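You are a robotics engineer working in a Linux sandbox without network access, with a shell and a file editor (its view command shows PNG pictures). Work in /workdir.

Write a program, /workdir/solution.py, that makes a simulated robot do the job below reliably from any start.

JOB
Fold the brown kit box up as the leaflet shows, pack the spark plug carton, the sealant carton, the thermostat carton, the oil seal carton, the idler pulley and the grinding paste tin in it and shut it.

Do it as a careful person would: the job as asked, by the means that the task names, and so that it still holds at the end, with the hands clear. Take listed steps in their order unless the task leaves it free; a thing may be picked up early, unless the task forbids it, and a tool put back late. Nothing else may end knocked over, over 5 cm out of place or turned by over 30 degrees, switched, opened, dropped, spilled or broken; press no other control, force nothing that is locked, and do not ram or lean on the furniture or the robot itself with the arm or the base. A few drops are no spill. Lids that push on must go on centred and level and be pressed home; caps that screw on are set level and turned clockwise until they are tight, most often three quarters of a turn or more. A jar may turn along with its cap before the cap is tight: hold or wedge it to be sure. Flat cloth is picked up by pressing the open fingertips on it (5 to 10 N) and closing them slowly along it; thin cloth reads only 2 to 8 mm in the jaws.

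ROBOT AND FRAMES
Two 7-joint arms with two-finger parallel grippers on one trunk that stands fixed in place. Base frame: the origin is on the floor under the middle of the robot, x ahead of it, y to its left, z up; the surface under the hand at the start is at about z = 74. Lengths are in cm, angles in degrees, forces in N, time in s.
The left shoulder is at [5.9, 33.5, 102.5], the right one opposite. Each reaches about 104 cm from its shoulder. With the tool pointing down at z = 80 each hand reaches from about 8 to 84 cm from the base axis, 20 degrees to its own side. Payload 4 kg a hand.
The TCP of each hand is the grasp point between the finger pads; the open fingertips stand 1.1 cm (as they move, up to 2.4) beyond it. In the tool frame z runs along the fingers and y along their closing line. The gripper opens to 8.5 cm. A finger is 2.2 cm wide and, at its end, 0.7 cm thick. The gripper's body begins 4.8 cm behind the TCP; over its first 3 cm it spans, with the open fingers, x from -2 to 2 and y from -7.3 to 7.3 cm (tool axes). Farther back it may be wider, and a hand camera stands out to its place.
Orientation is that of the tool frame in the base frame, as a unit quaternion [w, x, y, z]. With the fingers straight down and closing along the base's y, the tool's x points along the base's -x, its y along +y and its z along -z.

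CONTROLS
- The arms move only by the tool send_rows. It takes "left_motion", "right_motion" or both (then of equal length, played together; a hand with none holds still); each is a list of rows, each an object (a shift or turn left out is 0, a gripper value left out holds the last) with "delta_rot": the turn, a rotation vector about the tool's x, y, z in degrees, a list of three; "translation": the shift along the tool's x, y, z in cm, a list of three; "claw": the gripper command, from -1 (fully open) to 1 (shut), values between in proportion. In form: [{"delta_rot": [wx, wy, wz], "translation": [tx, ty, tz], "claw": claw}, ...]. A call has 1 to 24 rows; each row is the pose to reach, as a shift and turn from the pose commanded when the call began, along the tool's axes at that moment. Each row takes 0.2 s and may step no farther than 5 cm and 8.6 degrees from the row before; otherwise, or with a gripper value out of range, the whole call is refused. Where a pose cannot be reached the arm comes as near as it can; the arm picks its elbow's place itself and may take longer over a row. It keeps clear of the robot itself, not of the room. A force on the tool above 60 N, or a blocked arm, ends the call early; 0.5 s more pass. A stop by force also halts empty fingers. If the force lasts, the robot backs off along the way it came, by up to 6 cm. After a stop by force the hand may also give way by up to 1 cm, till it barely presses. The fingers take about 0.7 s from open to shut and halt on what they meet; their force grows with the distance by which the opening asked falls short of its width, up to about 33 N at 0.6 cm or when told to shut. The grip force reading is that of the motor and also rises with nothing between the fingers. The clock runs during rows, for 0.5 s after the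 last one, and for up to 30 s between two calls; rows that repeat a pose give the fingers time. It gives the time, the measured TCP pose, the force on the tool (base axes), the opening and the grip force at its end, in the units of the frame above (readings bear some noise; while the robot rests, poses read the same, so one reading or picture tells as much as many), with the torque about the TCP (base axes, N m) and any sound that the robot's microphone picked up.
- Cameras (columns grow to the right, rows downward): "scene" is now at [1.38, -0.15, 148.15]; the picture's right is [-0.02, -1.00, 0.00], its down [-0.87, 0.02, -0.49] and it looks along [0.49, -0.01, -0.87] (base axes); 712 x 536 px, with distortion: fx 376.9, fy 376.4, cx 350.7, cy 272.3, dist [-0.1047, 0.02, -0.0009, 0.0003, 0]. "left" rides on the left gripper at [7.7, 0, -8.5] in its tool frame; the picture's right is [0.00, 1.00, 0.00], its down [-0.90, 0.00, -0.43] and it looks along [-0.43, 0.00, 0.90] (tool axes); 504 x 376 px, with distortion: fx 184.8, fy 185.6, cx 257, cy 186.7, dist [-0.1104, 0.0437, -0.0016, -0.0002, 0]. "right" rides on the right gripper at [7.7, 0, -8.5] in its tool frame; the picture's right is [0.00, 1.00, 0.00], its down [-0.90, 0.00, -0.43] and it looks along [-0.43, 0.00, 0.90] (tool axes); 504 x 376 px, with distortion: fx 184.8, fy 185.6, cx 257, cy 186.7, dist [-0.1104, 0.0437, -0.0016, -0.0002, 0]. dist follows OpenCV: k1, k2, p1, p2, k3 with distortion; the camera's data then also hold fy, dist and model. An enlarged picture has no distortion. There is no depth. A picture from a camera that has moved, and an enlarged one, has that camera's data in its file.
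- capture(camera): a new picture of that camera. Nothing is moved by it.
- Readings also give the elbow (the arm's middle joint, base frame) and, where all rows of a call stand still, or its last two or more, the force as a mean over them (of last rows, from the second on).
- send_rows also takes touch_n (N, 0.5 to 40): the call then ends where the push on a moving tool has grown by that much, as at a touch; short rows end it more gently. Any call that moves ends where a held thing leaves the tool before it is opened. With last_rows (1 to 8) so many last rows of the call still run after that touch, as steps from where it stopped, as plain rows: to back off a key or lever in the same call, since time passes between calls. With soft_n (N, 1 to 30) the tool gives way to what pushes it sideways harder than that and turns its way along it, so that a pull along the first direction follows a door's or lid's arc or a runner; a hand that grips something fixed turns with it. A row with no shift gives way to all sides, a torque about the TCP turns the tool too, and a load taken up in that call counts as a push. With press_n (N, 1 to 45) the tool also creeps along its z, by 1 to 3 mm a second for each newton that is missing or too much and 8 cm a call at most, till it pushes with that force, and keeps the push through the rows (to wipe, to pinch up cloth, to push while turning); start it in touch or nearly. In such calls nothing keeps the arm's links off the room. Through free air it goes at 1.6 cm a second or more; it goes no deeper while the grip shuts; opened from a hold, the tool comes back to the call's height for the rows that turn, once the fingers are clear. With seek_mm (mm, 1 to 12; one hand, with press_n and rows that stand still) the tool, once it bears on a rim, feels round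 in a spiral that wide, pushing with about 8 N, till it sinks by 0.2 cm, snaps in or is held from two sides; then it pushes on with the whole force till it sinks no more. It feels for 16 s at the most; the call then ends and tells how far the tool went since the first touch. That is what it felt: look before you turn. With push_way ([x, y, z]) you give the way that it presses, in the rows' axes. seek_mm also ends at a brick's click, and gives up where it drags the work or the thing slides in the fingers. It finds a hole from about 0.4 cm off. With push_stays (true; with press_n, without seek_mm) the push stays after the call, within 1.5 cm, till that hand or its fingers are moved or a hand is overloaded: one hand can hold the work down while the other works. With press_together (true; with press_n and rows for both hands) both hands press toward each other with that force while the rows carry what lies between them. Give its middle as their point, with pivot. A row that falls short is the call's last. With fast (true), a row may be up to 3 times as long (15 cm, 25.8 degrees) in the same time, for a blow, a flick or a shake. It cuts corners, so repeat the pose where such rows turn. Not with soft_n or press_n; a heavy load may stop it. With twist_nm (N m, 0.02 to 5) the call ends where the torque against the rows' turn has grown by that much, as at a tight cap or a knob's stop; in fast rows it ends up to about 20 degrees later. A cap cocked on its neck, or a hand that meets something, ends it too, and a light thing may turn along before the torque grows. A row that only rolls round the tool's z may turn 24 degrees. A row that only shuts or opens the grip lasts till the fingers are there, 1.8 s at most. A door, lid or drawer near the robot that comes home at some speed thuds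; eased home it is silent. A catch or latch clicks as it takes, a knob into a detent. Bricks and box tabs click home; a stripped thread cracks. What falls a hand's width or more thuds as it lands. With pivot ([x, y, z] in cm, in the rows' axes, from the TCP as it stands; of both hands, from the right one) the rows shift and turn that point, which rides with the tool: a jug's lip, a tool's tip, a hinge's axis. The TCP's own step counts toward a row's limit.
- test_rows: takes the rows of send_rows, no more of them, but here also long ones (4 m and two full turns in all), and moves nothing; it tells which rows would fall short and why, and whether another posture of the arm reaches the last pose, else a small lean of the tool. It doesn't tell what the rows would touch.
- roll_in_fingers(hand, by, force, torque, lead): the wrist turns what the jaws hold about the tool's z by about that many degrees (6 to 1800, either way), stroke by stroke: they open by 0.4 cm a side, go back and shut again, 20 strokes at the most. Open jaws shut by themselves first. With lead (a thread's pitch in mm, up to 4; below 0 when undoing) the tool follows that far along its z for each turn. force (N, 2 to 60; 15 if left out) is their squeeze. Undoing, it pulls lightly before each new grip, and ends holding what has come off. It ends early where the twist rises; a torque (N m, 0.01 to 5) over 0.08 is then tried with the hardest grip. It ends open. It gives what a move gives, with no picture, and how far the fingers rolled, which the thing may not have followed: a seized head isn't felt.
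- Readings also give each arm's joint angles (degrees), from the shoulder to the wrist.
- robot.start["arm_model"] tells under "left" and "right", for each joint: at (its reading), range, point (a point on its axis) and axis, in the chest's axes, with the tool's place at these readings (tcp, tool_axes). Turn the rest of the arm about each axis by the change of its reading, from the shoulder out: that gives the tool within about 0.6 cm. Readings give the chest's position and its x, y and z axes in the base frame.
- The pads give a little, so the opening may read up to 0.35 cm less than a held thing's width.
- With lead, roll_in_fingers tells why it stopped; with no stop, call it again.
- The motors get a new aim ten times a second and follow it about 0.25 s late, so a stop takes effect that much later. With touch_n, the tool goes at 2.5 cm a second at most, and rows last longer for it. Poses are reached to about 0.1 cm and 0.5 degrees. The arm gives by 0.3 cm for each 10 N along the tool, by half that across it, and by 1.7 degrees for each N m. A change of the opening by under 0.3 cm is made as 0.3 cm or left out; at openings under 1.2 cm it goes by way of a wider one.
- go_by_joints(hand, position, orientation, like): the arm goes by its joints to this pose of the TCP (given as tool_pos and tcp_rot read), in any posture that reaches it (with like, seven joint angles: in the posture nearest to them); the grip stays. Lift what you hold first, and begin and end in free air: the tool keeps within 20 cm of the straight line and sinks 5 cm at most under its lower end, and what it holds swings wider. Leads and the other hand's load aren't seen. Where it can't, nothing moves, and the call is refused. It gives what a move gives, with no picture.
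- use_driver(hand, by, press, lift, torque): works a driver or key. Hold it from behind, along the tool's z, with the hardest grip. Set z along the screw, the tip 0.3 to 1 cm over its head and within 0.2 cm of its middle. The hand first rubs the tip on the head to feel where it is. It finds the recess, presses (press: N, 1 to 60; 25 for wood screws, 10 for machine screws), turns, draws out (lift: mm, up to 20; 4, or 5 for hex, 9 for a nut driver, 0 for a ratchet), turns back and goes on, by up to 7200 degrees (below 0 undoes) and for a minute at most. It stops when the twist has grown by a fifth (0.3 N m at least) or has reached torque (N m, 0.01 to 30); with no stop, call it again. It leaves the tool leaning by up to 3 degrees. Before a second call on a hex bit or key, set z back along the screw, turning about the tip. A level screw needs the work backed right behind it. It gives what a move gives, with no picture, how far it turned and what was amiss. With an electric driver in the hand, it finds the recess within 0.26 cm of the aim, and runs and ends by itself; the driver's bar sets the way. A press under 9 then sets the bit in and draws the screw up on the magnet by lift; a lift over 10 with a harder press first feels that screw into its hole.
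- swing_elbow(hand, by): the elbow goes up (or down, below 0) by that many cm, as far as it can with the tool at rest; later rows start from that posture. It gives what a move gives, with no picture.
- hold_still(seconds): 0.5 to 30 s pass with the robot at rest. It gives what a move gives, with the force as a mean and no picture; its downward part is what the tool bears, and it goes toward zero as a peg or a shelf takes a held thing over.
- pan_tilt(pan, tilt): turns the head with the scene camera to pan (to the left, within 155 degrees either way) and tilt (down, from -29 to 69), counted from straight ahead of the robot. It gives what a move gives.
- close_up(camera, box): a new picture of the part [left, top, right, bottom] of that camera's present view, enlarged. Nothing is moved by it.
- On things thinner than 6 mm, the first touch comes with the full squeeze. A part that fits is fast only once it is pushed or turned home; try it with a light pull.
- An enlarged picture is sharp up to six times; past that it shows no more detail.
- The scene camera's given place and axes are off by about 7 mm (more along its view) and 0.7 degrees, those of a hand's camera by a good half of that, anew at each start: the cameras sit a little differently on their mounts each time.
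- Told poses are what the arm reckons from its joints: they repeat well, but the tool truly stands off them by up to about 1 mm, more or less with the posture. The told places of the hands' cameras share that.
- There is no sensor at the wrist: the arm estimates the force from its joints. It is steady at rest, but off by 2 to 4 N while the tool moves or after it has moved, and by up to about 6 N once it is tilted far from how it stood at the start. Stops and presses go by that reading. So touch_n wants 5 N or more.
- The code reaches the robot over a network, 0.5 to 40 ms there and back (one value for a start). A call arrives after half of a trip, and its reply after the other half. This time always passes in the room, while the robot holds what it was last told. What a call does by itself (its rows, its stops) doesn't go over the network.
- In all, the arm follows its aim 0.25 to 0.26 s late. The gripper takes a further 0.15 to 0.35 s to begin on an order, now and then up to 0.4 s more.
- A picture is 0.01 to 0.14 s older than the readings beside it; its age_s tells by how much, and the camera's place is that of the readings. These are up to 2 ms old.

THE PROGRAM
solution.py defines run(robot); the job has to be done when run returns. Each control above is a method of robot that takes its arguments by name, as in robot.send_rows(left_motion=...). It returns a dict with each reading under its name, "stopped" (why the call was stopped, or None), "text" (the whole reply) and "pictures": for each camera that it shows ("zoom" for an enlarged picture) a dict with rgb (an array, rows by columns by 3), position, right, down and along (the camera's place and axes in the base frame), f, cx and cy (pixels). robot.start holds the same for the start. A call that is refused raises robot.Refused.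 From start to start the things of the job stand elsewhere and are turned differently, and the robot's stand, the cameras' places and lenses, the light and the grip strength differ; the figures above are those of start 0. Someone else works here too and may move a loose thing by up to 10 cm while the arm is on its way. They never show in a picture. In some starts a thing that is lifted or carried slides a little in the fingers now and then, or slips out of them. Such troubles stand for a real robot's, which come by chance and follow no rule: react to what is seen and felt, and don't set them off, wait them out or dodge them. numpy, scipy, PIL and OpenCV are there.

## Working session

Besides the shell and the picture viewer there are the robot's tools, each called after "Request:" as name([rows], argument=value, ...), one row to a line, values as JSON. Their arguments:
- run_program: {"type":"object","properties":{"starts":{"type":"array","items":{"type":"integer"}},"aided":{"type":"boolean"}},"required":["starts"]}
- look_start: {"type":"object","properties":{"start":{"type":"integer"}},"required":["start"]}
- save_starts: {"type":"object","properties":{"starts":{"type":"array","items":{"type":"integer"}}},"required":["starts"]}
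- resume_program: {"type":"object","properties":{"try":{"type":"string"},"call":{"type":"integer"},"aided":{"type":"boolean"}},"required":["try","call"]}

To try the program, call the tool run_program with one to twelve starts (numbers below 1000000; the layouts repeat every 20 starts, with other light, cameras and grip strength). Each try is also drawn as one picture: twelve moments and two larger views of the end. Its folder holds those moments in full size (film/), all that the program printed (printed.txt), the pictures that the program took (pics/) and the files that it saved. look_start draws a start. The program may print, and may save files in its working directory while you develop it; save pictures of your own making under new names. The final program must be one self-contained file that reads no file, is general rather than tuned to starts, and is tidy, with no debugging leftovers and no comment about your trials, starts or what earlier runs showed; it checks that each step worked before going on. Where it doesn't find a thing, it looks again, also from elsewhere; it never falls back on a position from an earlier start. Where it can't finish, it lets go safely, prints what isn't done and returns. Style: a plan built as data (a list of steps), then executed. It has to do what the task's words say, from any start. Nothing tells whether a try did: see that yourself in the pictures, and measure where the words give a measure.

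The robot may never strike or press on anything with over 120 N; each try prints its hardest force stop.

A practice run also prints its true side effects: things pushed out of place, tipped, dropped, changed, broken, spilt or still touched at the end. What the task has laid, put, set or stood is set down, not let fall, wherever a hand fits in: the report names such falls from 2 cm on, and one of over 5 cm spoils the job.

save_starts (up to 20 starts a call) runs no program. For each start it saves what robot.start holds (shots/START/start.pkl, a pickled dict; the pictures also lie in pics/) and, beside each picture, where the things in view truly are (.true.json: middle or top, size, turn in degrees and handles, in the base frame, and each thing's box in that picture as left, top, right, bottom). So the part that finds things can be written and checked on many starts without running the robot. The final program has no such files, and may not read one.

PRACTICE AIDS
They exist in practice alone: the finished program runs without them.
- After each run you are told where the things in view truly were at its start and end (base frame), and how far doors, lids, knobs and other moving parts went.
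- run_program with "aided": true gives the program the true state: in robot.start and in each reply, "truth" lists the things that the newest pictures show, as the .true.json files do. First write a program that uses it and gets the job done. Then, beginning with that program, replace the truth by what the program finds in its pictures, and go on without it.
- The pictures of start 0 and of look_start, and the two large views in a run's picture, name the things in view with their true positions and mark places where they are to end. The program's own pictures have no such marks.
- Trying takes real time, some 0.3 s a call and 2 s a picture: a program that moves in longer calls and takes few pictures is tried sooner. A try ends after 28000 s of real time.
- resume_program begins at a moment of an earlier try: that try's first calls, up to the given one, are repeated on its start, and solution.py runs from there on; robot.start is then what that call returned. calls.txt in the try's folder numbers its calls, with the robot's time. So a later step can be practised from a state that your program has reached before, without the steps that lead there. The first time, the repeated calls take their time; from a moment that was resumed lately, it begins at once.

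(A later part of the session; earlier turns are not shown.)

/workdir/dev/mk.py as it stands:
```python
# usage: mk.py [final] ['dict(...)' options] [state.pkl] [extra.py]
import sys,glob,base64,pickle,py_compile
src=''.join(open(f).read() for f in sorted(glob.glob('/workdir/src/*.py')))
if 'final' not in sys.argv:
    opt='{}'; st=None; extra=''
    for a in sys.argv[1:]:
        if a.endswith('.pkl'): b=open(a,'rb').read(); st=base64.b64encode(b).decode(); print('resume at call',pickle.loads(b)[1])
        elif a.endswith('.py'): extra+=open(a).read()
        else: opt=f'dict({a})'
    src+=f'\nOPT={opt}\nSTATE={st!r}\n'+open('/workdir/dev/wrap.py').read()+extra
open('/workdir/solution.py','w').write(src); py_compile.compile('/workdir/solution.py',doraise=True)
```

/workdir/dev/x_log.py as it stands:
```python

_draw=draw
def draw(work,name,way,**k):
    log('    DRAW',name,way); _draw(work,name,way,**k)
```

```bash
cd /workdir && sed -E 's/ (FW|wt|iw|nw|fw|nfe|ffe|nbe|fbe)=[-0-9]+//g' runs/112_start344/log.txt | grep -v "held" | cut -c1-150 | head -70
```

```text
#19 pack the spark plug carton call 192 t=429
    193 432s flap=66 nwing=92 |l tip[-10.1  40.6  10.5] F[ 1.  0. -1.] w8.50 
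    part 1 spark p True score 0.80 at [41.3 30.6] err [ 0.1  0.  -1. ] z1.2 tilt 0
    look 2 agree 0.99 moved [-0.02 -0.03  0.04] err [ 0.02 -0.2  -0.15]
    196 434s flap=66 nwing=92 |l tip[-10.2  40.6   4.6] F[ 1. -0. -1.] w7.25 
    197 436s flap=66 nwing=92 |l tip[-10.2  40.6   1.3] F[ 0. -1.  0.] w7.25 
    198 438s flap=66 nwing=92 |l tip[-10.2  40.6   0.7] F[-0. -1.  0.] w4.60 
    INJECT spark plug carton [-7.18 20.81 13.03]
    199 443s bw=10 flap=66 nwing=82 |l tip[-6.8 18.  13. ] F[ 1.  0. -1.] w0.00 
    201 446s bw=10 flap=66 nwing=82 |l tip[-6.8 18.  13. ] F[ 1.  0. -1.] w0.00 
    202 448s bw=10 flap=66 nwing=82 |r tip[ -0.3 -22.7  14.1] F[ 0. -1. -1.] w0.00 
    203 449s flap=66 fwing=92 |l tip[ 0.1 34.1 14. ] F[ 1. -1. -2.] w0.00 |r tip[  0.  -23.1  14. ] F[-0. -1. -0.] w0.00 
    204 452s flap=66 nwing=82 |l tip[-21.4  56.   18. ] F[ 1. -1. -1.] w0.00 |r tip[-22.3 -35.8  18. ] F[ 0. -2.  0.] w0.00 
    look 6 agree 0.58 moved [0.48 0.13 2.9 ] err [ 0.69  0.12 -0.18]
    209 455s bw=10 flap=66 nwing=82 fwing=92 |l tip[-6.5 18.4 19. ] F[ 1. -1. -2.] w8.47 |r tip[-24.6 -34.8  18. ] F[ 0. -2.  1.] w0.00 
    part 7 spark p True score 0.71 at [44.5 10.4] err [ 0.  -0.1  1. ] z1.5 tilt 0
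    211 461s bw=10 nwing=82 |l tip[-7.1 12.9 18.9] F[ 2.  0. -2.] w8.47 |r tip[-24.6 -34.8  18. ] F[ 0. -1.  1.] w0.00 
    part 8 spark p True score 0.71 at [44.5 10.6] err [-0.   0.1  1. ] z1.5 tilt 0
    213 467s |r tip[ 0.  -5.5 12.1] F[-1. -2.  0.] w0.00 
    214 468s |r tip[-0.  -7.1  6.1] F[-3.  4. 18.] w0.00 
    DRAW spark plug carton [ 3.46 -2.    0.  ]
    215 470s flap=66 nwing=82 |l tip[-6.7 20.9  9. ] F[ 1. -0. -0.] w0.00 
    216 474s flap=66 nwing=82 |l tip[-6.7 20.7  2.6] F[1. 0. 2.] w0.00 stopped in row 8 (left hand): the force on the tool changed by as much as was a
    217 476s nwing=82 |l tip[-3.4 18.8  2.6] F[-5.  4. 11.] w0.00 
    218 477s nwing=82 |l tip[-3.3 18.6  4.1] F[ 0.  0. -1.] w0.00 
    219 482s flap=66 nwing=82 |l tip[-18.8  57.   17.4] F[ 1. -1. -0.] w0.00 |r tip[-24.5 -34.8  18. ] F[-1. -2.  1.] w0.00 
    look 10 agree 0.99 moved [-0.6  -0.59 -0.44] err [-0.   -0.17 -0.12]
    222 485s flap=66 nwing=82 fwing=92 |l tip[-2.7 19.4 18.8] F[ 1. -0.  1.] w8.50 |r tip[-23.7 -34.4  18. ] F[-1. -3.  0.] w0.00 
    part 11 spark p True score 0.78 at [48.   8.5] err [ 0.1 -0.2  0. ] z1.5 tilt 0
    224 491s nwing=82 fwing=92 |l tip[-3.1 11.4 19. ] F[ 0. -0.  0.] w8.50 |r tip[-23.7 -34.4  18. ] F[-0. -3.  1.] w0.00 
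    part 12 spark p True score 0.78 at [48.   8.7] err [0.1 0.  0. ] z1.5 tilt 0
    226 494s flap=66 nwing=82 fwing=92 |l tip[-2.8 19.2 10.6] F[ 1. -0. -1.] w8.50 
    grip [180.    0.    0.    0.    1.    3.6]
    227 496s flap=66 nwing=82 fwing=92 |l tip[-2.6 19.4  5.2] F[1. 0. 0.] w8.25 
    228 497s flap=66 nwing=82 fwing=92 |l tip[-2.6 19.4  2. ] F[ 0. -0. -1.] w8.25 
    229 500s flap=66 nwing=82 fwing=92 |l tip[-2.6 19.4  1. ] F[ 1.  1. -1.] w4.60 
    230 504s flap=66 nwing=82 fwing=92 |l tip[-6.4 41.8  8.3] F[ 0.  0. -2.] w4.60 
    231 508s flap=66 nwing=82 fwing=92 |l tip[-6.4 41.9  0.7] F[-1. -0. -0.] w4.60 
    232 510s flap=66 nwing=82 fwing=92 |l tip[-6.4 41.9  5.9] F[ 0.  0. -2.] w6.15 
    233 512s flap=66 |l tip[-18.6  57.5  18. ] F[ 0. -1. -2.] w0.00 |r tip[-23.7 -34.4  18. ] F[-1. -3.  1.] w0.00 
    look 14 agree 0.99 moved [-0.   -0.01 -0.02] err [-0.   -0.18 -0.21]
    236 514s flap=66 nwing=82 fwing=92 |l tip[-6.6 42.1 18.9] F[-1. -0. -1.] w8.50 |r tip[-23.7 -34.3  18. ] F[-0. -2.  1.] w0.00 
    part 15 spark p True score 0.79 at [43.2 30.9] err [ 0.1 -0.1  0. ] z1.2 tilt 0
    238 519s flap=66 nwing=82 fwing=92 |l tip[-6.8 34.  19.1] F[ 1.  1. -1.] w8.50 |r tip[-23.7 -34.5  18. ] F[-0. -3.  1.] w0.00 
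    part 16 spark p True score 0.83 at [43.2 31. ] err [ 0.1 -0.   0. ] z1.2 tilt 0
    240 522s flap=66 nwing=82 fwing=92 |l tip[-6.4 41.8 10.3] F[ 0.  1. -0.] w8.50 
    part 17 spark p True score 0.81 at [43.2 30.9] err [ 0.1 -0.1  0. ] z1.2 tilt 0
    look 18 agree 0.98 moved [0.01 0.01 0.04] err [ 0.01 -0.17 -0.1 ]
    243 525s flap=66 nwing=82 fwing=92 |l tip[-6.3 41.6  4.7] F[0. 0. 0.] w7.25 
    244 526s flap=66 nwing=82 fwing=92 |l tip[-6.3 41.6  1.4] F[ 1. -0.  0.] w7.25 
    245 528s flap=66 nwing=82 fwing=92 |l tip[-6.3 41.6  0.8] F[ 1. -0.  0.] w4.60 
    246 533s |l tip[-4.3  1.   5.6] F[ 1. -0. -2.] w4.60 
    247 536s |l tip[-4.3  1.   1.1] F[ 1. -0. -2.] w4.60 
    248 538s |l tip[-4.3  0.9  6.5] F[-0.  1. -2.] w6.15 
    249 540s flap=66 nwing=82 fwing=91 |l tip[-0.  34.  14.5] F[ 1. -1. -1.] w6.15 
    250 544s flap=66 |r tip[ 0.   5.1 10.9] F[-0. -2. -0.] w8.50 
    look 19 agree 1.00 moved [ 0.02 -0.   -0.  ] err [ 0.02 -0.18 -0.21]
    part 20 spark p True score 0.82 at [-4.3  1.1] err [-0.1 -0.1  0.1] z1.5 tilt 0
    253 546s |r tip[-4.4  1.   5.4] F[ 2. -3. -1.] w6.00 
    254 548s |r tip[-4.3  1.   2.2] F[-1. -3. -0.] w6.00 
    255 550s |r tip[-4.3  1.   1.9] F[-1. -3.  0.] w4.60 
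    256 551s flap=66 |r tip[-6.2  3.1  2. ] F[-0. -3.  0.] w4.60 
    257 553s flap=66 |r tip[-6.3  3.1  7.2] F[-0. -2. -1.] w5.45 
    258 554s flap=66 |r tip[-0.  5. 11.] F[-0. -3. -1.] w8.50 
    look 21 agree 0.99 moved [-0.01  0.01  0.03] err [ 0.02 -0.17 -0.18]
    part 22 spark p True score 0.72 at [-6.3  3.2] err [-0.1 -0.   0. ] z1.5 tilt 0
    261 558s flap=66 nwing=82 fwing=91 |r tip[ -0.1 -23.   15.3] F[ 1. -3.  0.] w8.50 
END 558.5 flap=66 nwing=82 fwing=91
```

```bash
cd /workdir && rm -rf dev/src_111; cp -r src dev/src_113; python3 dev/mk.py "save=1" dev/x_log.py; df -h /workdir | tail -1
```

```text
/dev/vda        252G   14G   68G  17% /
```

Request:
run_program(starts=[347,348,349,350,351,354,357,358], aided=true)

```text
start 347: the program ran to its end; ended at 631 s after 320 calls; force stops 0; side effects: none; picture: runs/113_start347/film.png
truly, at the start (base frame, cm): brown kit box middle [55.9, 3.7, 74.1], turned 34.0 degrees; spark plug carton middle [60.8, 42.0, 75.2], turned -91.0 degrees; brown kit box inside top [55.8, 3.9, 74.3], turned 34.0 degrees; sealant carton middle [46.9, 43.9, 75.1], turned 68.0 degrees; thermostat carton middle [50.4, -29.0, 75.4], turned 66.0 degrees; oil seal carton middle [77.6, -24.1, 74.9], turned -83.0 degrees; idler pulley middle [71.6, -32.0, 75.2], turned 51.0 degrees; grinding paste tin middle [61.8, 32.9, 75.2], turned 26.0 degrees; brown kit box left front ear middle [51.0, -12.6, 74.1], turned to -0.0 degrees (shut 90.0, open 0.0); brown kit box left side middle [45.0, -3.8, 74.1], turned to 0.0 degrees (shut 90.0, open 0.0); brown kit box wall top middle [63.7, -7.7, 74.1], turned to -0.0 degrees (shut 90.0, open 0.0); brown kit box front wall middle [62.1, -5.2, 74.1], turned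 to -0.0 degrees (shut 90.0, open 0.0); brown kit box inner wall middle [65.4, -10.1, 74.1], turned to -0.0 degrees (shut 90.0, open 0.0); brown kit box lid middle [44.0, 21.2, 74.1], turned to -0.0 degrees (shut 90.0, open 0.0); brown kit box left back ear middle [38.9, 5.1, 74.1], turned to 0.0 degrees (shut 90.0, open 0.0); brown kit box lid flap middle [38.4, 29.3, 74.1], turned to 0.0 degrees (shut 90.0, open 0.0)
truly, at the end (base frame, cm): brown kit box middle [53.3, -1.5, 74.1], turned 7.0 degrees; brown kit box wall top middle [54.3, -9.3, 79.5], turned to 85.3 degrees (shut 90.0, open 0.0); brown kit box front wall middle [54.3, -9.7, 76.8], turned to 89.5 degrees (shut 90.0, open 0.0); brown kit box inner wall middle [54.2, -9.0, 76.9], turned to 93.9 degrees (shut 90.0, open 0.0); brown kit box lid flap middle [54.2, -8.5, 77.0], turned to 86.6 degrees (shut 90.0, open 0.0); brown kit box left front ear middle [46.6, -10.3, 76.8], turned to 89.6 degrees (shut 90.0, open 0.0); brown kit box lid middle [53.2, -0.8, 79.3], turned to 93.1 degrees (shut 90.0, open 0.0); brown kit box left lid wing middle [43.1, -2.4, 77.3], turned to 90.0 degrees (shut 90.0, open 0.0); brown kit box left side middle [42.7, -2.9, 76.8], turned to 89.4 degrees (shut 90.0, open 0.0); brown kit box right lid wing middle [63.3, 0.1, 77.3], turned to 91.5 degrees (shut 90.0, open 0.0); brown kit box right side middle [63.9, -0.2, 76.8], turned to 89.4 degrees (shut 90.0, open 0.0); brown kit box back wall middle [52.2, 6.7, 76.8], turned to 87.7 degrees (shut 90.0, open 0.0); brown kit box left back ear middle [44.6, 5.2, 76.8], turned to 89.6 degrees (shut 90.0, open 0.0); short boot middle [53.8, -60.2, 74.9], turned -180.0 degrees; leaflet middle [86.1, 3.9, 87.3], turned -83.0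 degrees
truly, parts that move: brown kit box left front ear turns from 90 (shut) to 0 (open) degrees: -0 at the start, -77.3 to 158.4 on the way, 89.6 at the end; brown kit box left side turns from 90 (shut) to 0 (open) degrees: 0 at the start, 0 to 160.7 on the way, 89.4 at the end; brown kit box wall top turns from 90 (shut) to 0 (open) degrees: -0 at the start, -0 to 86.7 on the way, 85.3 at the end; brown kit box front wall turns from 90 (shut) to 0 (open) degrees: -0 at the start, -0.1 to 90.5 on the way, 89.5 at the end; brown kit box inner wall turns from 90 (shut) to 0 (open) degrees: -0 at the start, -0 to 130.4 on the way, 93.9 at the end; brown kit box lid turns from 90 (shut) to 0 (open) degrees: -0 at the start, -0.9 to 93.1 on the way, 93.1 at the end; brown kit box left back ear turns from 90 (shut) to 0 (open) degrees: 0 at the start, -77.2 to 158 on the way, 89.6 at the end; brown kit box lid flap turns from 90 (shut) to 0 (open) degrees: 0 at the start, -1.8 to 116.9 on the way, 86.6 at the end

start 348: the program ran to its end; ended at 668 s after 336 calls; force stops 0; side effects: none; picture: runs/113_start348/film.png
truly, at the start (base frame, cm): brown kit box middle [57.3, -7.8, 74.1], turned -12.0 degrees; spark plug carton middle [50.3, 32.0, 75.2], turned -80.0 degrees; brown kit box inside top [57.3, -7.6, 74.3], turned -12.0 degrees; sealant carton middle [82.1, 26.1, 75.1], turned 116.0 degrees; thermostat carton middle [42.3, -30.4, 75.4], turned -28.0 degrees; oil seal carton middle [47.0, -42.9, 74.9], turned 136.0 degrees; idler pulley middle [72.9, -37.5, 75.2], turned 147.0 degrees; grinding paste tin middle [60.2, 37.0, 75.2], turned -136.0 degrees; brown kit box left lid wing middle [49.8, 15.8, 74.1], turned to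 0.0 degrees (shut 90.0, open 0.0); brown kit box lid flap middle [63.8, 22.5, 74.1], turned to 0.0 degrees (shut 90.0, open 0.0); brown kit box lid middle [61.7, 12.9, 74.1], turned to 0.0 degrees (shut 90.0, open 0.0); brown kit box left back ear middle [46.6, 5.5, 74.1], turned to 0.0 degrees (shut 90.0, open 0.0); brown kit box left front ear middle [42.0, -15.5, 74.1], turned to -0.0 degrees (shut 90.0, open 0.0); brown kit box back wall middle [59.6, 2.8, 74.1], turned to -0.0 degrees (shut 90.0, open 0.0); brown kit box wall top middle [54.4, -21.3, 74.1], turned to -0.0 degrees (shut 90.0, open 0.0); brown kit box front wall middle [55.0, -18.4, 74.1], turned to -0.0 degrees (shut 90.0, open 0.0)
truly, at the end (base frame, cm): brown kit box middle [56.3, -8.1, 74.1], turned -5.0 degrees; brown kit box wall top middle [55.6, -15.9, 79.5], turned to 81.8 degrees (shut 90.0, open 0.0); brown kit box front wall middle [55.5, -16.2, 76.8], turned to 89.5 degrees (shut 90.0, open 0.0); brown kit box inner wall middle [55.6, -15.5, 76.9], turned to 97.4 degrees (shut 90.0, open 0.0); brown kit box lid flap middle [55.6, -15.0, 76.7], turned to 85.6 degrees (shut 90.0, open 0.0); brown kit box left front ear middle [47.9, -15.1, 76.8], turned to 89.6 degrees (shut 90.0, open 0.0); brown kit box lid middle [56.4, -7.3, 79.2], turned to 94.2 degrees (shut 90.0, open 0.0); brown kit box left side middle [45.7, -7.1, 76.8], turned to 89.6 degrees (shut 90.0, open 0.0); brown kit box left lid wing middle [46.2, -6.7, 77.1], turned to 89.3 degrees (shut 90.0, open 0.0); brown kit box right side middle [66.9, -9.1, 76.8], turned to 89.6 degrees (shut 90.0, open 0.0); brown kit box right lid wing middle [66.6, -8.6, 77.1], turned to 88.3 degrees (shut 90.0, open 0.0); brown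 kit box back wall middle [57.1, 0.2, 76.8], turned to 87.7 degrees (shut 90.0, open 0.0); brown kit box left back ear middle [49.3, 0.5, 76.8], turned to 89.5 degrees (shut 90.0, open 0.0); short boot middle [53.7, -65.2, 74.9], turned -180.0 degrees; short boot middle [41.8, -68.7, 74.9], turned 0.0 degrees
truly, parts that move: brown kit box left lid wing turns from 90 (shut) to 0 (open) degrees: 0 at the start, 0 to 158.1 on the way, 89.3 at the end; brown kit box lid flap turns from 90 (shut) to 0 (open) degrees: 0 at the start, -1.3 to 115 on the way, 85.6 at the end; brown kit box lid turns from 90 (shut) to 0 (open) degrees: 0 at the start, -1 to 94.2 on the way, 94.2 at the end; brown kit box left back ear turns from 90 (shut) to 0 (open) degrees: 0 at the start, -76.3 to 158.7 on the way, 89.5 at the end; brown kit box left front ear turns from 90 (shut) to 0 (open) degrees: -0 at the start, -76.3 to 158.6 on the way, 89.6 at the end; brown kit box back wall turns from 90 (shut) to 0 (open) degrees: -0 at the start, -0.1 to 90.5 on the way, 87.7 at the end; brown kit box wall top turns from 90 (shut) to 0 (open) degrees: -0 at the start, -0 to 82 on the way, 81.8 at the end; brown kit box front wall turns from 90 (shut) to 0 (open) degrees: -0 at the start, -0.1 to 90.5 on the way, 89.5 at the end
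pack the sealant carton: the fingers hold 0.0 cm, which is not the sealant carton

start 349: the program ran to its end; ended at 676 s after 346 calls; force stops 0; side effects: none; picture: runs/113_start349/film.png
truly, at the start (base frame, cm): brown kit box middle [58.5, -17.3, 74.1], turned 14.0 degrees; spark plug carton middle [50.8, 20.8, 75.2], turned -2.0 degrees; brown kit box inside top [58.4, -17.1, 74.3], turned 14.0 degrees; sealant carton middle [71.3, 21.0, 75.1], turned 82.0 degrees; thermostat carton middle [37.0, -42.3, 75.4], turned -9.0 degrees; oil seal carton middle [46.6, -50.3, 74.9], turned 143.0 degrees; idler pulley middle [62.1, -45.8, 75.2], turned -51.0 degrees; grinding paste tin middle [50.0, 31.2, 75.2], turned 3.0 degrees; brown kit box lid flap middle [50.8, 12.8, 74.1], turned to 0.0 degrees (shut 90.0, open 0.0); brown kit box left lid wing middle [41.3, 0.5, 74.1], turned to 0.0 degrees (shut 90.0, open 0.0); brown kit box lid middle [53.2, 3.2, 74.1], turned to 0.0 degrees (shut 90.0, open 0.0); brown kit box left front ear middle [48.2, -31.0, 74.1], turned to -0.0 degrees (shut 90.0, open 0.0); brown kit box left side middle [45.6, -20.6, 74.1], turned to 0.0 degrees (shut 90.0, open 0.0); brown kit box back wall middle [55.8, -6.8, 74.1], turned to -0.0 degrees (shut 90.0, open 0.0); brown kit box left back ear middle [42.9, -10.1, 74.1], turned to 0.0 degrees (shut 90.0, open 0.0); brown kit box front wall middle [61.2, -27.7, 74.1], turned to -0.0 degrees (shut 90.0, open 0.0)
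truly, at the end (base frame, cm): brown kit box middle [54.3, -11.2, 74.1], turned 0.0 degrees; brown kit box wall top middle [54.3, -19.1, 79.5], turned to 82.3 degrees (shut 90.0, open 0.0); brown kit box front wall middle [54.4, -19.4, 76.8], turned to 89.5 degrees (shut 90.0, open 0.0); brown kit box inner wall middle [54.3, -18.7, 76.9], turned to 96.8 degrees (shut 90.0, open 0.0); brown kit box lid flap middle [54.3, -18.2, 76.6], turned to 85.2 degrees (shut 90.0, open 0.0); brown kit box left front ear middle [46.6, -19.1, 76.8], turned to 89.6 degrees (shut 90.0, open 0.0); brown kit box lid middle [54.3, -10.5, 79.1], turned to 94.6 degrees (shut 90.0, open 0.0); brown kit box left side middle [43.6, -11.3, 76.8], turned to 89.7 degrees (shut 90.0, open 0.0); brown kit box left lid wing middle [44.1, -10.8, 77.1], turned to 90.3 degrees (shut 90.0, open 0.0); brown kit box back wall middle [54.2, -3.0, 76.8], turned to 87.8 degrees (shut 90.0, open 0.0); brown kit box right side middle [65.0, -11.1, 76.8], turned to 89.7 degrees (shut 90.0, open 0.0); brown kit box right lid wing middle [64.4, -10.7, 77.1], turned to 91.4 degrees (shut 90.0, open 0.0); brown kit box left back ear middle [46.5, -3.4, 76.8], turned to 89.6 degrees (shut 90.0, open 0.0); leaflet middle [88.2, -15.8, 87.3], turned -99.0 degrees; short boot middle [48.8, -75.2, 74.9], turned -180.0 degrees
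truly, parts that move: brown kit box lid flap turns from 90 (shut) to 0 (open) degrees: 0 at the start, -1.2 to 115.8 on the way, 85.2 at the end; brown kit box left lid wing turns from 90 (shut) to 0 (open) degrees: 0 at the start, 0 to 159.8 on the way, 90.3 at the end; brown kit box lid turns from 90 (shut) to 0 (open) degrees: 0 at the start, -1 to 94.6 on the way, 94.6 at the end; brown kit box left front ear turns from 90 (shut) to 0 (open) degrees: -0 at the start, -77 to 159.8 on the way, 89.6 at the end; brown kit box left side turns from 90 (shut) to 0 (open) degrees: 0 at the start, 0 to 160.6 on the way, 89.7 at the end; brown kit box back wall turns from 90 (shut) to 0 (open) degrees: -0 at the start, -0.1 to 90.5 on the way, 87.8 at the end; brown kit box left back ear turns from 90 (shut) to 0 (open) degrees: 0 at the start, -76.9 to 158.6 on the way, 89.6 at the end; brown kit box front wall turns from 90 (shut) to 0 (open) degrees: -0 at the start, -0.1 to 90.5 on the way, 89.5 at the end
pack the oil seal carton: the fingers hold 0.0 cm, which is not the oil seal carton

start 350: the program ran to its end; ended at 641 s after 332 calls; force stops 0; side effects: none; picture: runs/113_start350/film.png
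truly, at the start (base frame, cm): brown kit box middle [44.5, -7.0, 74.1], turned 7.0 degrees; spark plug carton middle [34.7, 29.8, 75.2], turned 170.0 degrees; brown kit box inside top [44.5, -6.8, 74.3], turned 7.0 degrees; sealant carton middle [60.3, 31.9, 75.1], turned -80.0 degrees; thermostat carton middle [38.7, -40.7, 75.4], turned 18.0 degrees; oil seal carton middle [46.8, -35.6, 74.9], turned 6.0 degrees; idler pulley middle [59.6, -36.3, 75.2], turned -179.0 degrees; grinding paste tin middle [40.4, 40.0, 75.2], turned -179.0 degrees; brown kit box inner wall middle [46.4, -23.6, 74.1], turned to -0.0 degrees (shut 90.0, open 0.0); brown kit box wall top middle [46.1, -20.7, 74.1], turned to -0.0 degrees (shut 90.0, open 0.0); brown kit box front wall middle [45.7, -17.7, 74.1], turned to -0.0 degrees (shut 90.0, open 0.0); brown kit box right lid wing middle [54.2, 15.7, 74.1], turned to 0.0 degrees (shut 90.0, open 0.0); brown kit box right front ear middle [58.9, -16.1, 74.1], turned to -0.0 degrees (shut 90.0, open 0.0); brown kit box lid flap middle [40.9, 23.8, 74.1], turned to 0.0 degrees (shut 90.0, open 0.0); brown kit box lid middle [42.1, 14.0, 74.1], turned to 0.0 degrees (shut 90.0, open 0.0); brown kit box left front ear middle [32.5, -19.2, 74.1], turned to -0.0 degrees (shut 90.0, open 0.0)
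truly, at the end (base frame, cm): brown kit box middle [44.2, -7.3, 74.1], turned 2.0 degrees; brown kit box wall top middle [44.5, -15.1, 79.5], turned to 87.8 degrees (shut 90.0, open 0.0); brown kit box front wall middle [44.5, -15.5, 76.8], turned to 89.5 degrees (shut 90.0, open 0.0); brown kit box inner wall middle [44.5, -14.7, 76.9], turned to 91.4 degrees (shut 90.0, open 0.0); brown kit box lid flap middle [44.5, -14.4, 77.1], turned to 88.4 degrees (shut 90.0, open 0.0); brown kit box left front ear middle [36.7, -15.4, 76.8], turned to 89.6 degrees (shut 90.0, open 0.0); brown kit box lid middle [44.2, -6.7, 79.4], turned to 91.6 degrees (shut 90.0, open 0.0); brown kit box left lid wing middle [34.1, -7.4, 77.3], turned to 91.3 degrees (shut 90.0, open 0.0); brown kit box right lid wing middle [54.3, -6.7, 77.3], turned to 92.3 degrees (shut 90.0, open 0.0); brown kit box left side middle [33.5, -7.6, 76.8], turned to 89.3 degrees (shut 90.0, open 0.0); brown kit box right side middle [54.9, -6.9, 76.8], turned to 89.3 degrees (shut 90.0, open 0.0); brown kit box back wall middle [43.9, 0.9, 76.8], turned to 89.0 degrees (shut 90.0, open 0.0); brown kit box left back ear middle [36.2, 0.3, 76.8], turned to 89.5 degrees (shut 90.0, open 0.0); leaflet middle [73.5, 2.4, 87.3], turned -91.0 degrees; short boot middle [38.8, -65.2, 74.9], turned -180.0 degrees
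truly, parts that move: brown kit box inner wall turns from 90 (shut) to 0 (open) degrees: -0 at the start, -0 to 129.2 on the way, 91.4 at the end; brown kit box wall top turns from 90 (shut) to 0 (open) degrees: -0 at the start, -1.5 to 88.6 on the way, 87.8 at the end; brown kit box front wall turns from 90 (shut) to 0 (open) degrees: -0 at the start, -0.1 to 90.5 on the way, 89.5 at the end; brown kit box right lid wing turns from 90 (shut) to 0 (open) degrees: 0 at the start, 0 to 163.1 on the way, 92.3 at the end; brown kit box right front ear turns from 90 (shut) to 0 (open) degrees: -0 at the start, -77.1 to 157.8 on the way, 89.6 at the end; brown kit box lid flap turns from 90 (shut) to 0 (open) degrees: 0 at the start, -1.6 to 121.4 on the way, 88.4 at the end; brown kit box lid turns from 90 (shut) to 0 (open) degrees: 0 at the start, -0.8 to 91.6 on the way, 91.6 at the end; brown kit box left front ear turns from 90 (shut) to 0 (open) degrees: -0 at the start, -78.8 to 159.4 on the way, 89.6 at the end

start 351: the program ran to its end; ended at 672 s after 340 calls; force stops 0; side effects: none; picture: runs/113_start351/film.png
truly, at the start (base frame, cm): brown kit box middle [55.6, -14.3, 74.1], turned 16.0 degrees; spark plug carton middle [46.3, 27.3, 75.2], turned -53.0 degrees; brown kit box inside top [55.6, -14.1, 74.3], turned 16.0 degrees; sealant carton middle [73.1, 21.4, 75.1], turned -67.0 degrees; thermostat carton middle [41.2, -46.2, 75.4], turned -171.0 degrees; oil seal carton middle [55.2, -51.7, 74.9], turned 145.0 degrees; idler pulley middle [38.3, -35.0, 75.2], turned -41.0 degrees; grinding paste tin middle [57.1, 38.4, 75.2], turned -174.0 degrees; brown kit box lid flap middle [47.4, 15.6, 74.1], turned to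 0.0 degrees (shut 90.0, open 0.0); brown kit box lid middle [50.0, 6.1, 74.1], turned to 0.0 degrees (shut 90.0, open 0.0); brown kit box right lid wing middle [61.7, 9.7, 74.1], turned to 0.0 degrees (shut 90.0, open 0.0); brown kit box left front ear middle [45.7, -28.2, 74.1], turned to -0.0 degrees (shut 90.0, open 0.0); brown kit box inner wall middle [60.1, -30.4, 74.1], turned to -0.0 degrees (shut 90.0, open 0.0); brown kit box wall top middle [59.3, -27.6, 74.1], turned to -0.0 degrees (shut 90.0, open 0.0); brown kit box front wall middle [58.5, -24.7, 74.1], turned to -0.0 degrees (shut 90.0, open 0.0); brown kit box left lid wing middle [38.1, 3.1, 74.1], turned to 0.0 degrees (shut 90.0, open 0.0)
truly, at the end (base frame, cm): brown kit box middle [51.4, -12.7, 74.1], turned -3.0 degrees; brown kit box wall top middle [51.0, -20.5, 79.5], turned to 83.0 degrees (shut 90.0, open 0.0); brown kit box front wall middle [51.0, -20.8, 76.8], turned to 89.5 degrees (shut 90.0, open 0.0); brown kit box inner wall middle [51.0, -20.1, 76.9], turned to 96.1 degrees (shut 90.0, open 0.0); brown kit box lid flap middle [51.0, -19.7, 77.0], turned to 87.0 degrees (shut 90.0, open 0.0); brown kit box left front ear middle [43.3, -20.1, 76.8], turned to 89.6 degrees (shut 90.0, open 0.0); brown kit box lid middle [51.5, -12.0, 79.3], turned to 92.9 degrees (shut 90.0, open 0.0); brown kit box right lid wing middle [61.6, -12.8, 77.3], turned to 91.1 degrees (shut 90.0, open 0.0); brown kit box left lid wing middle [41.3, -11.7, 77.3], turned to 90.4 degrees (shut 90.0, open 0.0); brown kit box right side middle [62.1, -13.2, 76.8], turned to 89.4 degrees (shut 90.0, open 0.0); brown kit box left side middle [40.8, -12.1, 76.8], turned to 89.4 degrees (shut 90.0, open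 0.0); brown kit box back wall middle [51.9, -4.4, 76.8], turned to 88.1 degrees (shut 90.0, open 0.0); brown kit box left back ear middle [44.1, -4.4, 76.8], turned to 89.5 degrees (shut 90.0, open 0.0); short boot middle [48.8, -70.2, 74.9], turned -180.0 degrees; leaflet middle [85.4, -18.3, 87.3], turned -83.0 degrees; short boot middle [36.8, -73.7, 74.9], turned 0.0 degrees
truly, parts that move: brown kit box lid flap turns from 90 (shut) to 0 (open) degrees: 0 at the start, -1.1 to 119.3 on the way, 87 at the end; brown kit box lid turns from 90 (shut) to 0 (open) degrees: 0 at the start, -0.9 to 92.9 on the way, 92.9 at the end; brown kit box right lid wing turns from 90 (shut) to 0 (open) degrees: 0 at the start, 0 to 161.2 on the way, 91.1 at the end; brown kit box left front ear turns from 90 (shut) to 0 (open) degrees: -0 at the start, -77.7 to 160.1 on the way, 89.6 at the end; brown kit box inner wall turns from 90 (shut) to 0 (open) degrees: -0 at the start, -0 to 132.5 on the way, 96.1 at the end; brown kit box wall top turns from 90 (shut) to 0 (open) degrees: -0 at the start, -0.4 to 83.3 on the way, 83 at the end; brown kit box front wall turns from 90 (shut) to 0 (open) degrees: -0 at the start, -0.1 to 90.5 on the way, 89.5 at the end; brown kit box left lid wing turns from 90 (shut) to 0 (open) degrees: 0 at the start, 0 to 160 on the way, 90.4 at the end
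pack the sealant carton: the fingers hold 0.0 cm, which is not the sealant carton

start 354: the program ran to its end; ended at 650 s after 329 calls; force stops 0; side effects: none; picture: runs/113_start354/film.png
truly, at the start (base frame, cm): brown kit box middle [51.3, -8.8, 74.1], turned 0.0 degrees; spark plug carton middle [46.2, 29.4, 75.2], turned 51.0 degrees; brown kit box inside top [51.3, -8.6, 74.3], turned 0.0 degrees; sealant carton middle [78.3, 13.9, 75.1], turned -90.0 degrees; thermostat carton middle [51.9, -34.8, 75.4], turned 114.0 degrees; oil seal carton middle [50.4, -45.0, 74.9], turned -107.0 degrees; idler pulley middle [72.3, -51.9, 75.2], turned 116.0 degrees; grinding paste tin middle [73.8, 28.5, 75.2], turned -51.0 degrees; brown kit box inner wall middle [51.2, -25.6, 74.2], turned to 0.0 degrees (shut 90.0, open 0.0); brown kit box wall top middle [51.3, -22.6, 74.2], turned to 0.0 degrees (shut 90.0, open 0.0); brown kit box front wall middle [51.3, -19.6, 74.2], turned to 0.0 degrees (shut 90.0, open 0.0); brown kit box left front ear middle [38.0, -19.5, 74.1], turned to -0.0 degrees (shut 90.0, open 0.0); brown kit box right front ear middle [64.6, -19.6, 74.2], turned to -0.0 degrees (shut 90.0, open 0.0); brown kit box left side middle [38.0, -8.7, 74.1], turned to 0.0 degrees (shut 90.0, open 0.0); brown kit box right side middle [64.6, -8.9, 74.1], turned to 0.0 degrees (shut 90.0, open 0.0)
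truly, at the end (base frame, cm): brown kit box middle [51.6, -6.6, 74.1], turned 2.0 degrees; brown kit box wall top middle [51.8, -14.4, 79.5], turned to 85.1 degrees (shut 90.0, open 0.0); brown kit box front wall middle [51.8, -14.8, 76.8], turned to 89.5 degrees (shut 90.0, open 0.0); brown kit box inner wall middle [51.8, -14.1, 76.9], turned to 94.1 degrees (shut 90.0, open 0.0); brown kit box lid flap middle [51.8, -13.6, 76.9], turned to 86.1 degrees (shut 90.0, open 0.0); brown kit box left front ear middle [44.1, -14.7, 76.8], turned to 89.6 degrees (shut 90.0, open 0.0); brown kit box lid middle [51.6, -5.9, 79.3], turned to 93.7 degrees (shut 90.0, open 0.0); brown kit box left lid wing middle [41.4, -6.5, 77.2], turned to 90.3 degrees (shut 90.0, open 0.0); brown kit box left side middle [40.9, -6.9, 76.8], turned to 89.5 degrees (shut 90.0, open 0.0); brown kit box right lid wing middle [61.7, -5.9, 77.2], turned to 90.8 degrees (shut 90.0, open 0.0); brown kit box right side middle [62.3, -6.3, 76.8], turned to 89.5 degrees (shut 90.0, open 0.0); brown kit box back wall middle [51.3, 1.7, 76.8], turned to 87.7 degrees (shut 90.0, open 0.0); brown kit box left back ear middle [43.6, 1.0, 76.8], turned to 89.5 degrees (shut 90.0, open 0.0)
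truly, parts that move: brown kit box inner wall turns from 90 (shut) to 0 (open) degrees: 0 at the start, 0 to 130.2 on the way, 94.1 at the end; brown kit box wall top turns from 90 (shut) to 0 (open) degrees: 0 at the start, -0.4 to 85.4 on the way, 85.1 at the end; brown kit box front wall turns from 90 (shut) to 0 (open) degrees: 0 at the start, -0.1 to 90.5 on the way, 89.5 at the end; brown kit box left front ear turns from 90 (shut) to 0 (open) degrees: -0 at the start, -78.1 to 158.9 on the way, 89.6 at the end; brown kit box right front ear turns from 90 (shut) to 0 (open) degrees: -0 at the start, -75.7 to 157.9 on the way, 89.6 at the end; brown kit box left side turns from 90 (shut) to 0 (open) degrees: 0 at the start, 0 to 161 on the way, 89.5 at the end; brown kit box right side turns from 90 (shut) to 0 (open) degrees: 0 at the start, 0 to 160.3 on the way, 89.5 at the end; brown kit box left lid wing turns from 90 (shut) to 0 (open) degrees: 0 at the start, 0 to 159.8 on the way, 90.3 at the end

start 357: the program ran to its end; ended at 722 s after 363 calls; force stops 0; side effects: none; picture: runs/113_start357/film.png
truly, at the start (base frame, cm): brown kit box middle [57.2, -3.2, 74.1], turned -17.0 degrees; spark plug carton middle [57.5, 33.7, 75.2], turned 176.0 degrees; brown kit box inside top [57.2, -3.1, 74.3], turned -17.0 degrees; sealant carton middle [54.2, 44.5, 75.1], turned -112.0 degrees; thermostat carton middle [54.4, -34.4, 75.4], turned 141.0 degrees; oil seal carton middle [72.4, -26.3, 74.9], turned 57.0 degrees; idler pulley middle [80.9, -28.1, 75.2], turned 97.0 degrees; grinding paste tin middle [66.3, 46.8, 75.2], turned 40.0 degrees; brown kit box inner wall middle [52.3, -19.2, 74.1], turned to -0.0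 degrees (shut 90.0, open 0.0); brown kit box wall top middle [53.1, -16.4, 74.1], turned to -0.0 degrees (shut 90.0, open 0.0); brown kit box front wall middle [54.0, -13.6, 74.1], turned to -0.0 degrees (shut 90.0, open 0.0); brown kit box left front ear middle [41.3, -9.6, 74.1], turned to -0.0 degrees (shut 90.0, open 0.0); brown kit box right front ear middle [66.7, -17.4, 74.1], turned to -0.0 degrees (shut 90.0, open 0.0); brown kit box left side middle [44.5, 0.7, 74.1], turned to 0.0 degrees (shut 90.0, open 0.0); brown kit box right side middle [69.9, -7.1, 74.1], turned to 0.0 degrees (shut 90.0, open 0.0); brown kit box left lid wing middle [51.8, 20.9, 74.1], turned to 0.0 degrees (shut 90.0, open 0.0)
truly, at the end (base frame, cm): brown kit box middle [57.3, -5.0, 74.1], turned 2.0 degrees; brown kit box wall top middle [57.6, -12.8, 79.5], turned to 83.9 degrees (shut 90.0, open 0.0); brown kit box front wall middle [57.7, -13.2, 76.8], turned to 89.5 degrees (shut 90.0, open 0.0); brown kit box inner wall middle [57.6, -12.4, 76.9], turned to 95.3 degrees (shut 90.0, open 0.0); brown kit box lid flap middle [57.6, -12.0, 76.8], turned to 86.0 degrees (shut 90.0, open 0.0); brown kit box left front ear middle [49.9, -13.1, 76.8], turned to 89.6 degrees (shut 90.0, open 0.0); brown kit box lid middle [57.3, -4.3, 79.2], turned to 93.8 degrees (shut 90.0, open 0.0); brown kit box left lid wing middle [47.1, -5.0, 77.2], turned to 90.1 degrees (shut 90.0, open 0.0); brown kit box left side middle [46.7, -5.4, 76.8], turned to 89.5 degrees (shut 90.0, open 0.0); brown kit box right lid wing middle [67.5, -4.1, 77.2], turned to 90.0 degrees (shut 90.0, open 0.0); brown kit box right side middle [68.0, -4.5, 76.8], turned to 89.5 degrees (shut 90.0, open 0.0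); brown kit box back wall middle [57.0, 3.3, 76.8], turned to 87.7 degrees (shut 90.0, open 0.0); brown kit box left back ear middle [49.3, 2.5, 76.8], turned to 89.7 degrees (shut 90.0, open 0.0); short boot middle [58.7, -60.2, 74.9], turned -180.0 degrees; short boot middle [46.8, -63.7, 74.9], turned 0.0 degrees
truly, parts that move: brown kit box inner wall turns from 90 (shut) to 0 (open) degrees: -0 at the start, -0 to 128.1 on the way, 95.3 at the end; brown kit box wall top turns from 90 (shut) to 0 (open) degrees: -0 at the start, -0 to 84.1 on the way, 83.9 at the end; brown kit box front wall turns from 90 (shut) to 0 (open) degrees: -0 at the start, -0.1 to 90.5 on the way, 89.5 at the end; brown kit box left front ear turns from 90 (shut) to 0 (open) degrees: -0 at the start, -77.6 to 158.4 on the way, 89.6 at the end; brown kit box right front ear turns from 90 (shut) to 0 (open) degrees: -0 at the start, -75.4 to 158.3 on the way, 89.6 at the end; brown kit box left side turns from 90 (shut) to 0 (open) degrees: 0 at the start, 0 to 160.8 on the way, 89.5 at the end; brown kit box right side turns from 90 (shut) to 0 (open) degrees: 0 at the start, 0 to 160.2 on the way, 89.5 at the end; brown kit box left lid wing turns from 90 (shut) to 0 (open) degrees: 0 at the start, 0 to 160.6 on the way, 90.1 at the end
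clear the way: stopped in row 5 (left hand): the held thing left the tool; the commanded pose is now the measured one
clear the way: stopped in row 4 (left hand): the force on the tool changed by as much as was asked; the commanded pose now lies on the row's line, as far along as the tool got

start 358: the program ran to its end; ended at 686 s after 330 calls; force stops 0; side effects: none; picture: runs/113_start358/film.png
truly, at the start (base frame, cm): brown kit box middle [59.2, -15.2, 74.1], turned 3.0 degrees; spark plug carton middle [66.8, 23.4, 75.2], turned -100.0 degrees; brown kit box inside top [59.2, -15.1, 74.3], turned 3.0 degrees; sealant carton middle [77.7, 19.1, 75.1], turned -153.0 degrees; thermostat carton middle [57.8, -60.2, 75.4], turned -71.0 degrees; oil seal carton middle [59.2, -44.7, 74.9], turned -124.0 degrees; idler pulley middle [81.6, -49.3, 75.2], turned 38.0 degrees; grinding paste tin middle [57.4, 25.8, 75.2], turned 67.0 degrees; brown kit box inner wall middle [60.2, -32.0, 74.1], turned to -0.0 degrees (shut 90.0, open 0.0); brown kit box wall top middle [60.0, -29.0, 74.1], turned to -0.0 degrees (shut 90.0, open 0.0); brown kit box left front ear middle [46.6, -26.8, 74.1], turned to -0.0 degrees (shut 90.0, open 0.0); brown kit box front wall middle [59.9, -26.0, 74.1], turned to -0.0 degrees (shut 90.0, open 0.0); brown kit box left side middle [45.9, -16.1, 74.1], turned to 0.0 degrees (shut 90.0, open 0.0); brown kit box right front ear middle [73.1, -25.2, 74.1], turned to -0.0 degrees (shut 90.0, open 0.0); brown kit box right side middle [72.5, -14.4, 74.1], turned to 0.0 degrees (shut 90.0, open 0.0); brown kit box left back ear middle [45.3, -5.3, 74.1], turned to 0.0 degrees (shut 90.0, open 0.0)
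truly, at the end (base frame, cm): brown kit box middle [57.4, -15.8, 74.1], turned 2.0 degrees; brown kit box wall top middle [57.7, -23.6, 79.5], turned to 82.4 degrees (shut 90.0, open 0.0); brown kit box front wall middle [57.7, -23.9, 76.8], turned to 89.5 degrees (shut 90.0, open 0.0); brown kit box inner wall middle [57.7, -23.2, 76.9], turned to 96.7 degrees (shut 90.0, open 0.0); brown kit box lid flap middle [57.6, -22.8, 76.9], turned to 86.4 degrees (shut 90.0, open 0.0); brown kit box left front ear middle [49.9, -23.9, 76.8], turned to 89.6 degrees (shut 90.0, open 0.0); brown kit box lid middle [57.3, -15.0, 79.3], turned to 93.4 degrees (shut 90.0, open 0.0); brown kit box right lid wing middle [67.5, -14.9, 77.2], turned to 91.6 degrees (shut 90.0, open 0.0); brown kit box right side middle [68.0, -15.3, 76.8], turned to 89.5 degrees (shut 90.0, open 0.0); brown kit box left lid wing middle [47.2, -15.7, 77.2], turned to 91.0 degrees (shut 90.0, open 0.0); brown kit box left side middle [46.7, -16.2, 76.8], turned to 89.5 degrees (shut 90.0, open 0.0); brown kit box back wall middle [57.0, -7.5, 76.8], turned to 87.7 degrees (shut 90.0, open 0.0); brown kit box left back ear middle [49.3, -8.2, 76.8], turned to 89.5 degrees (shut 90.0, open 0.0); short boot middle [58.8, -75.2, 74.9], turned -180.0 degrees; leaflet middle [97.1, -21.9, 87.3], turned -98.0 degrees; short boot middle [46.8, -78.7, 74.9], turned 0.0 degrees
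truly, parts that move: brown kit box inner wall turns from 90 (shut) to 0 (open) degrees: -0 at the start, -0 to 126.8 on the way, 96.7 at the end; brown kit box wall top turns from 90 (shut) to 0 (open) degrees: -0 at the start, -0 to 82.7 on the way, 82.4 at the end; brown kit box left front ear turns from 90 (shut) to 0 (open) degrees: -0 at the start, -77.8 to 158.5 on the way, 89.6 at the end; brown kit box front wall turns from 90 (shut) to 0 (open) degrees: -0 at the start, -0.1 to 90.5 on the way, 89.5 at the end; brown kit box left side turns from 90 (shut) to 0 (open) degrees: 0 at the start, 0 to 160.9 on the way, 89.5 at the end; brown kit box right front ear turns from 90 (shut) to 0 (open) degrees: -0 at the start, -73.6 to 159 on the way, 89.6 at the end; brown kit box right side turns from 90 (shut) to 0 (open) degrees: 0 at the start, 0 to 159.7 on the way, 89.5 at the end; brown kit box left back ear turns from 90 (shut) to 0 (open) degrees: 0 at the start, -77.7 to 159 on the way, 89.5 at the end
```

```bash
cd /workdir; ls; wc -l src/*; ls runs | tail -12; cat dev/mk.py
```

```text
__pycache__
dev
pics
runs
shots
solution.py
src
start0
  164 src/a_base.py
  386 src/b_eyes.py
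  212 src/c_arms.py
  141 src/d_work.py
  162 src/e_ready.py
  300 src/f_fold.py
  287 src/g_pack.py
   93 src/g_right.py
   84 src/h_run.py
 1829 total
111_start344
111_start345
111_start346
112_start344
113_start347
113_start348
113_start349
113_start350
113_start351
113_start354
113_start357
113_start358
# usage: mk.py [final] ['dict(...)' options] [state.pkl] [extra.py]
import sys,glob,base64,pickle,py_compile
src=''.join(open(f).read() for f in sorted(glob.glob('/workdir/src/*.py')))
if 'final' not in sys.argv:
    opt='{}'; st=None; extra=''
    for a in sys.argv[1:]:
        if a.endswith('.pkl'): b=open(a,'rb').read(); st=base64.b64encode(b).decode(); print('resume at call',pickle.loads(b)[1])
        elif a.endswith('.py'): extra+=open(a).read()
        else: opt=f'dict({a})'
    src+=f'\nOPT={opt}\nSTATE={st!r}\n'+open('/workdir/dev/wrap.py').read()+extra
open('/workdir/solution.py','w').write(src); py_compile.compile('/workdir/solution.py',doraise=True)
```

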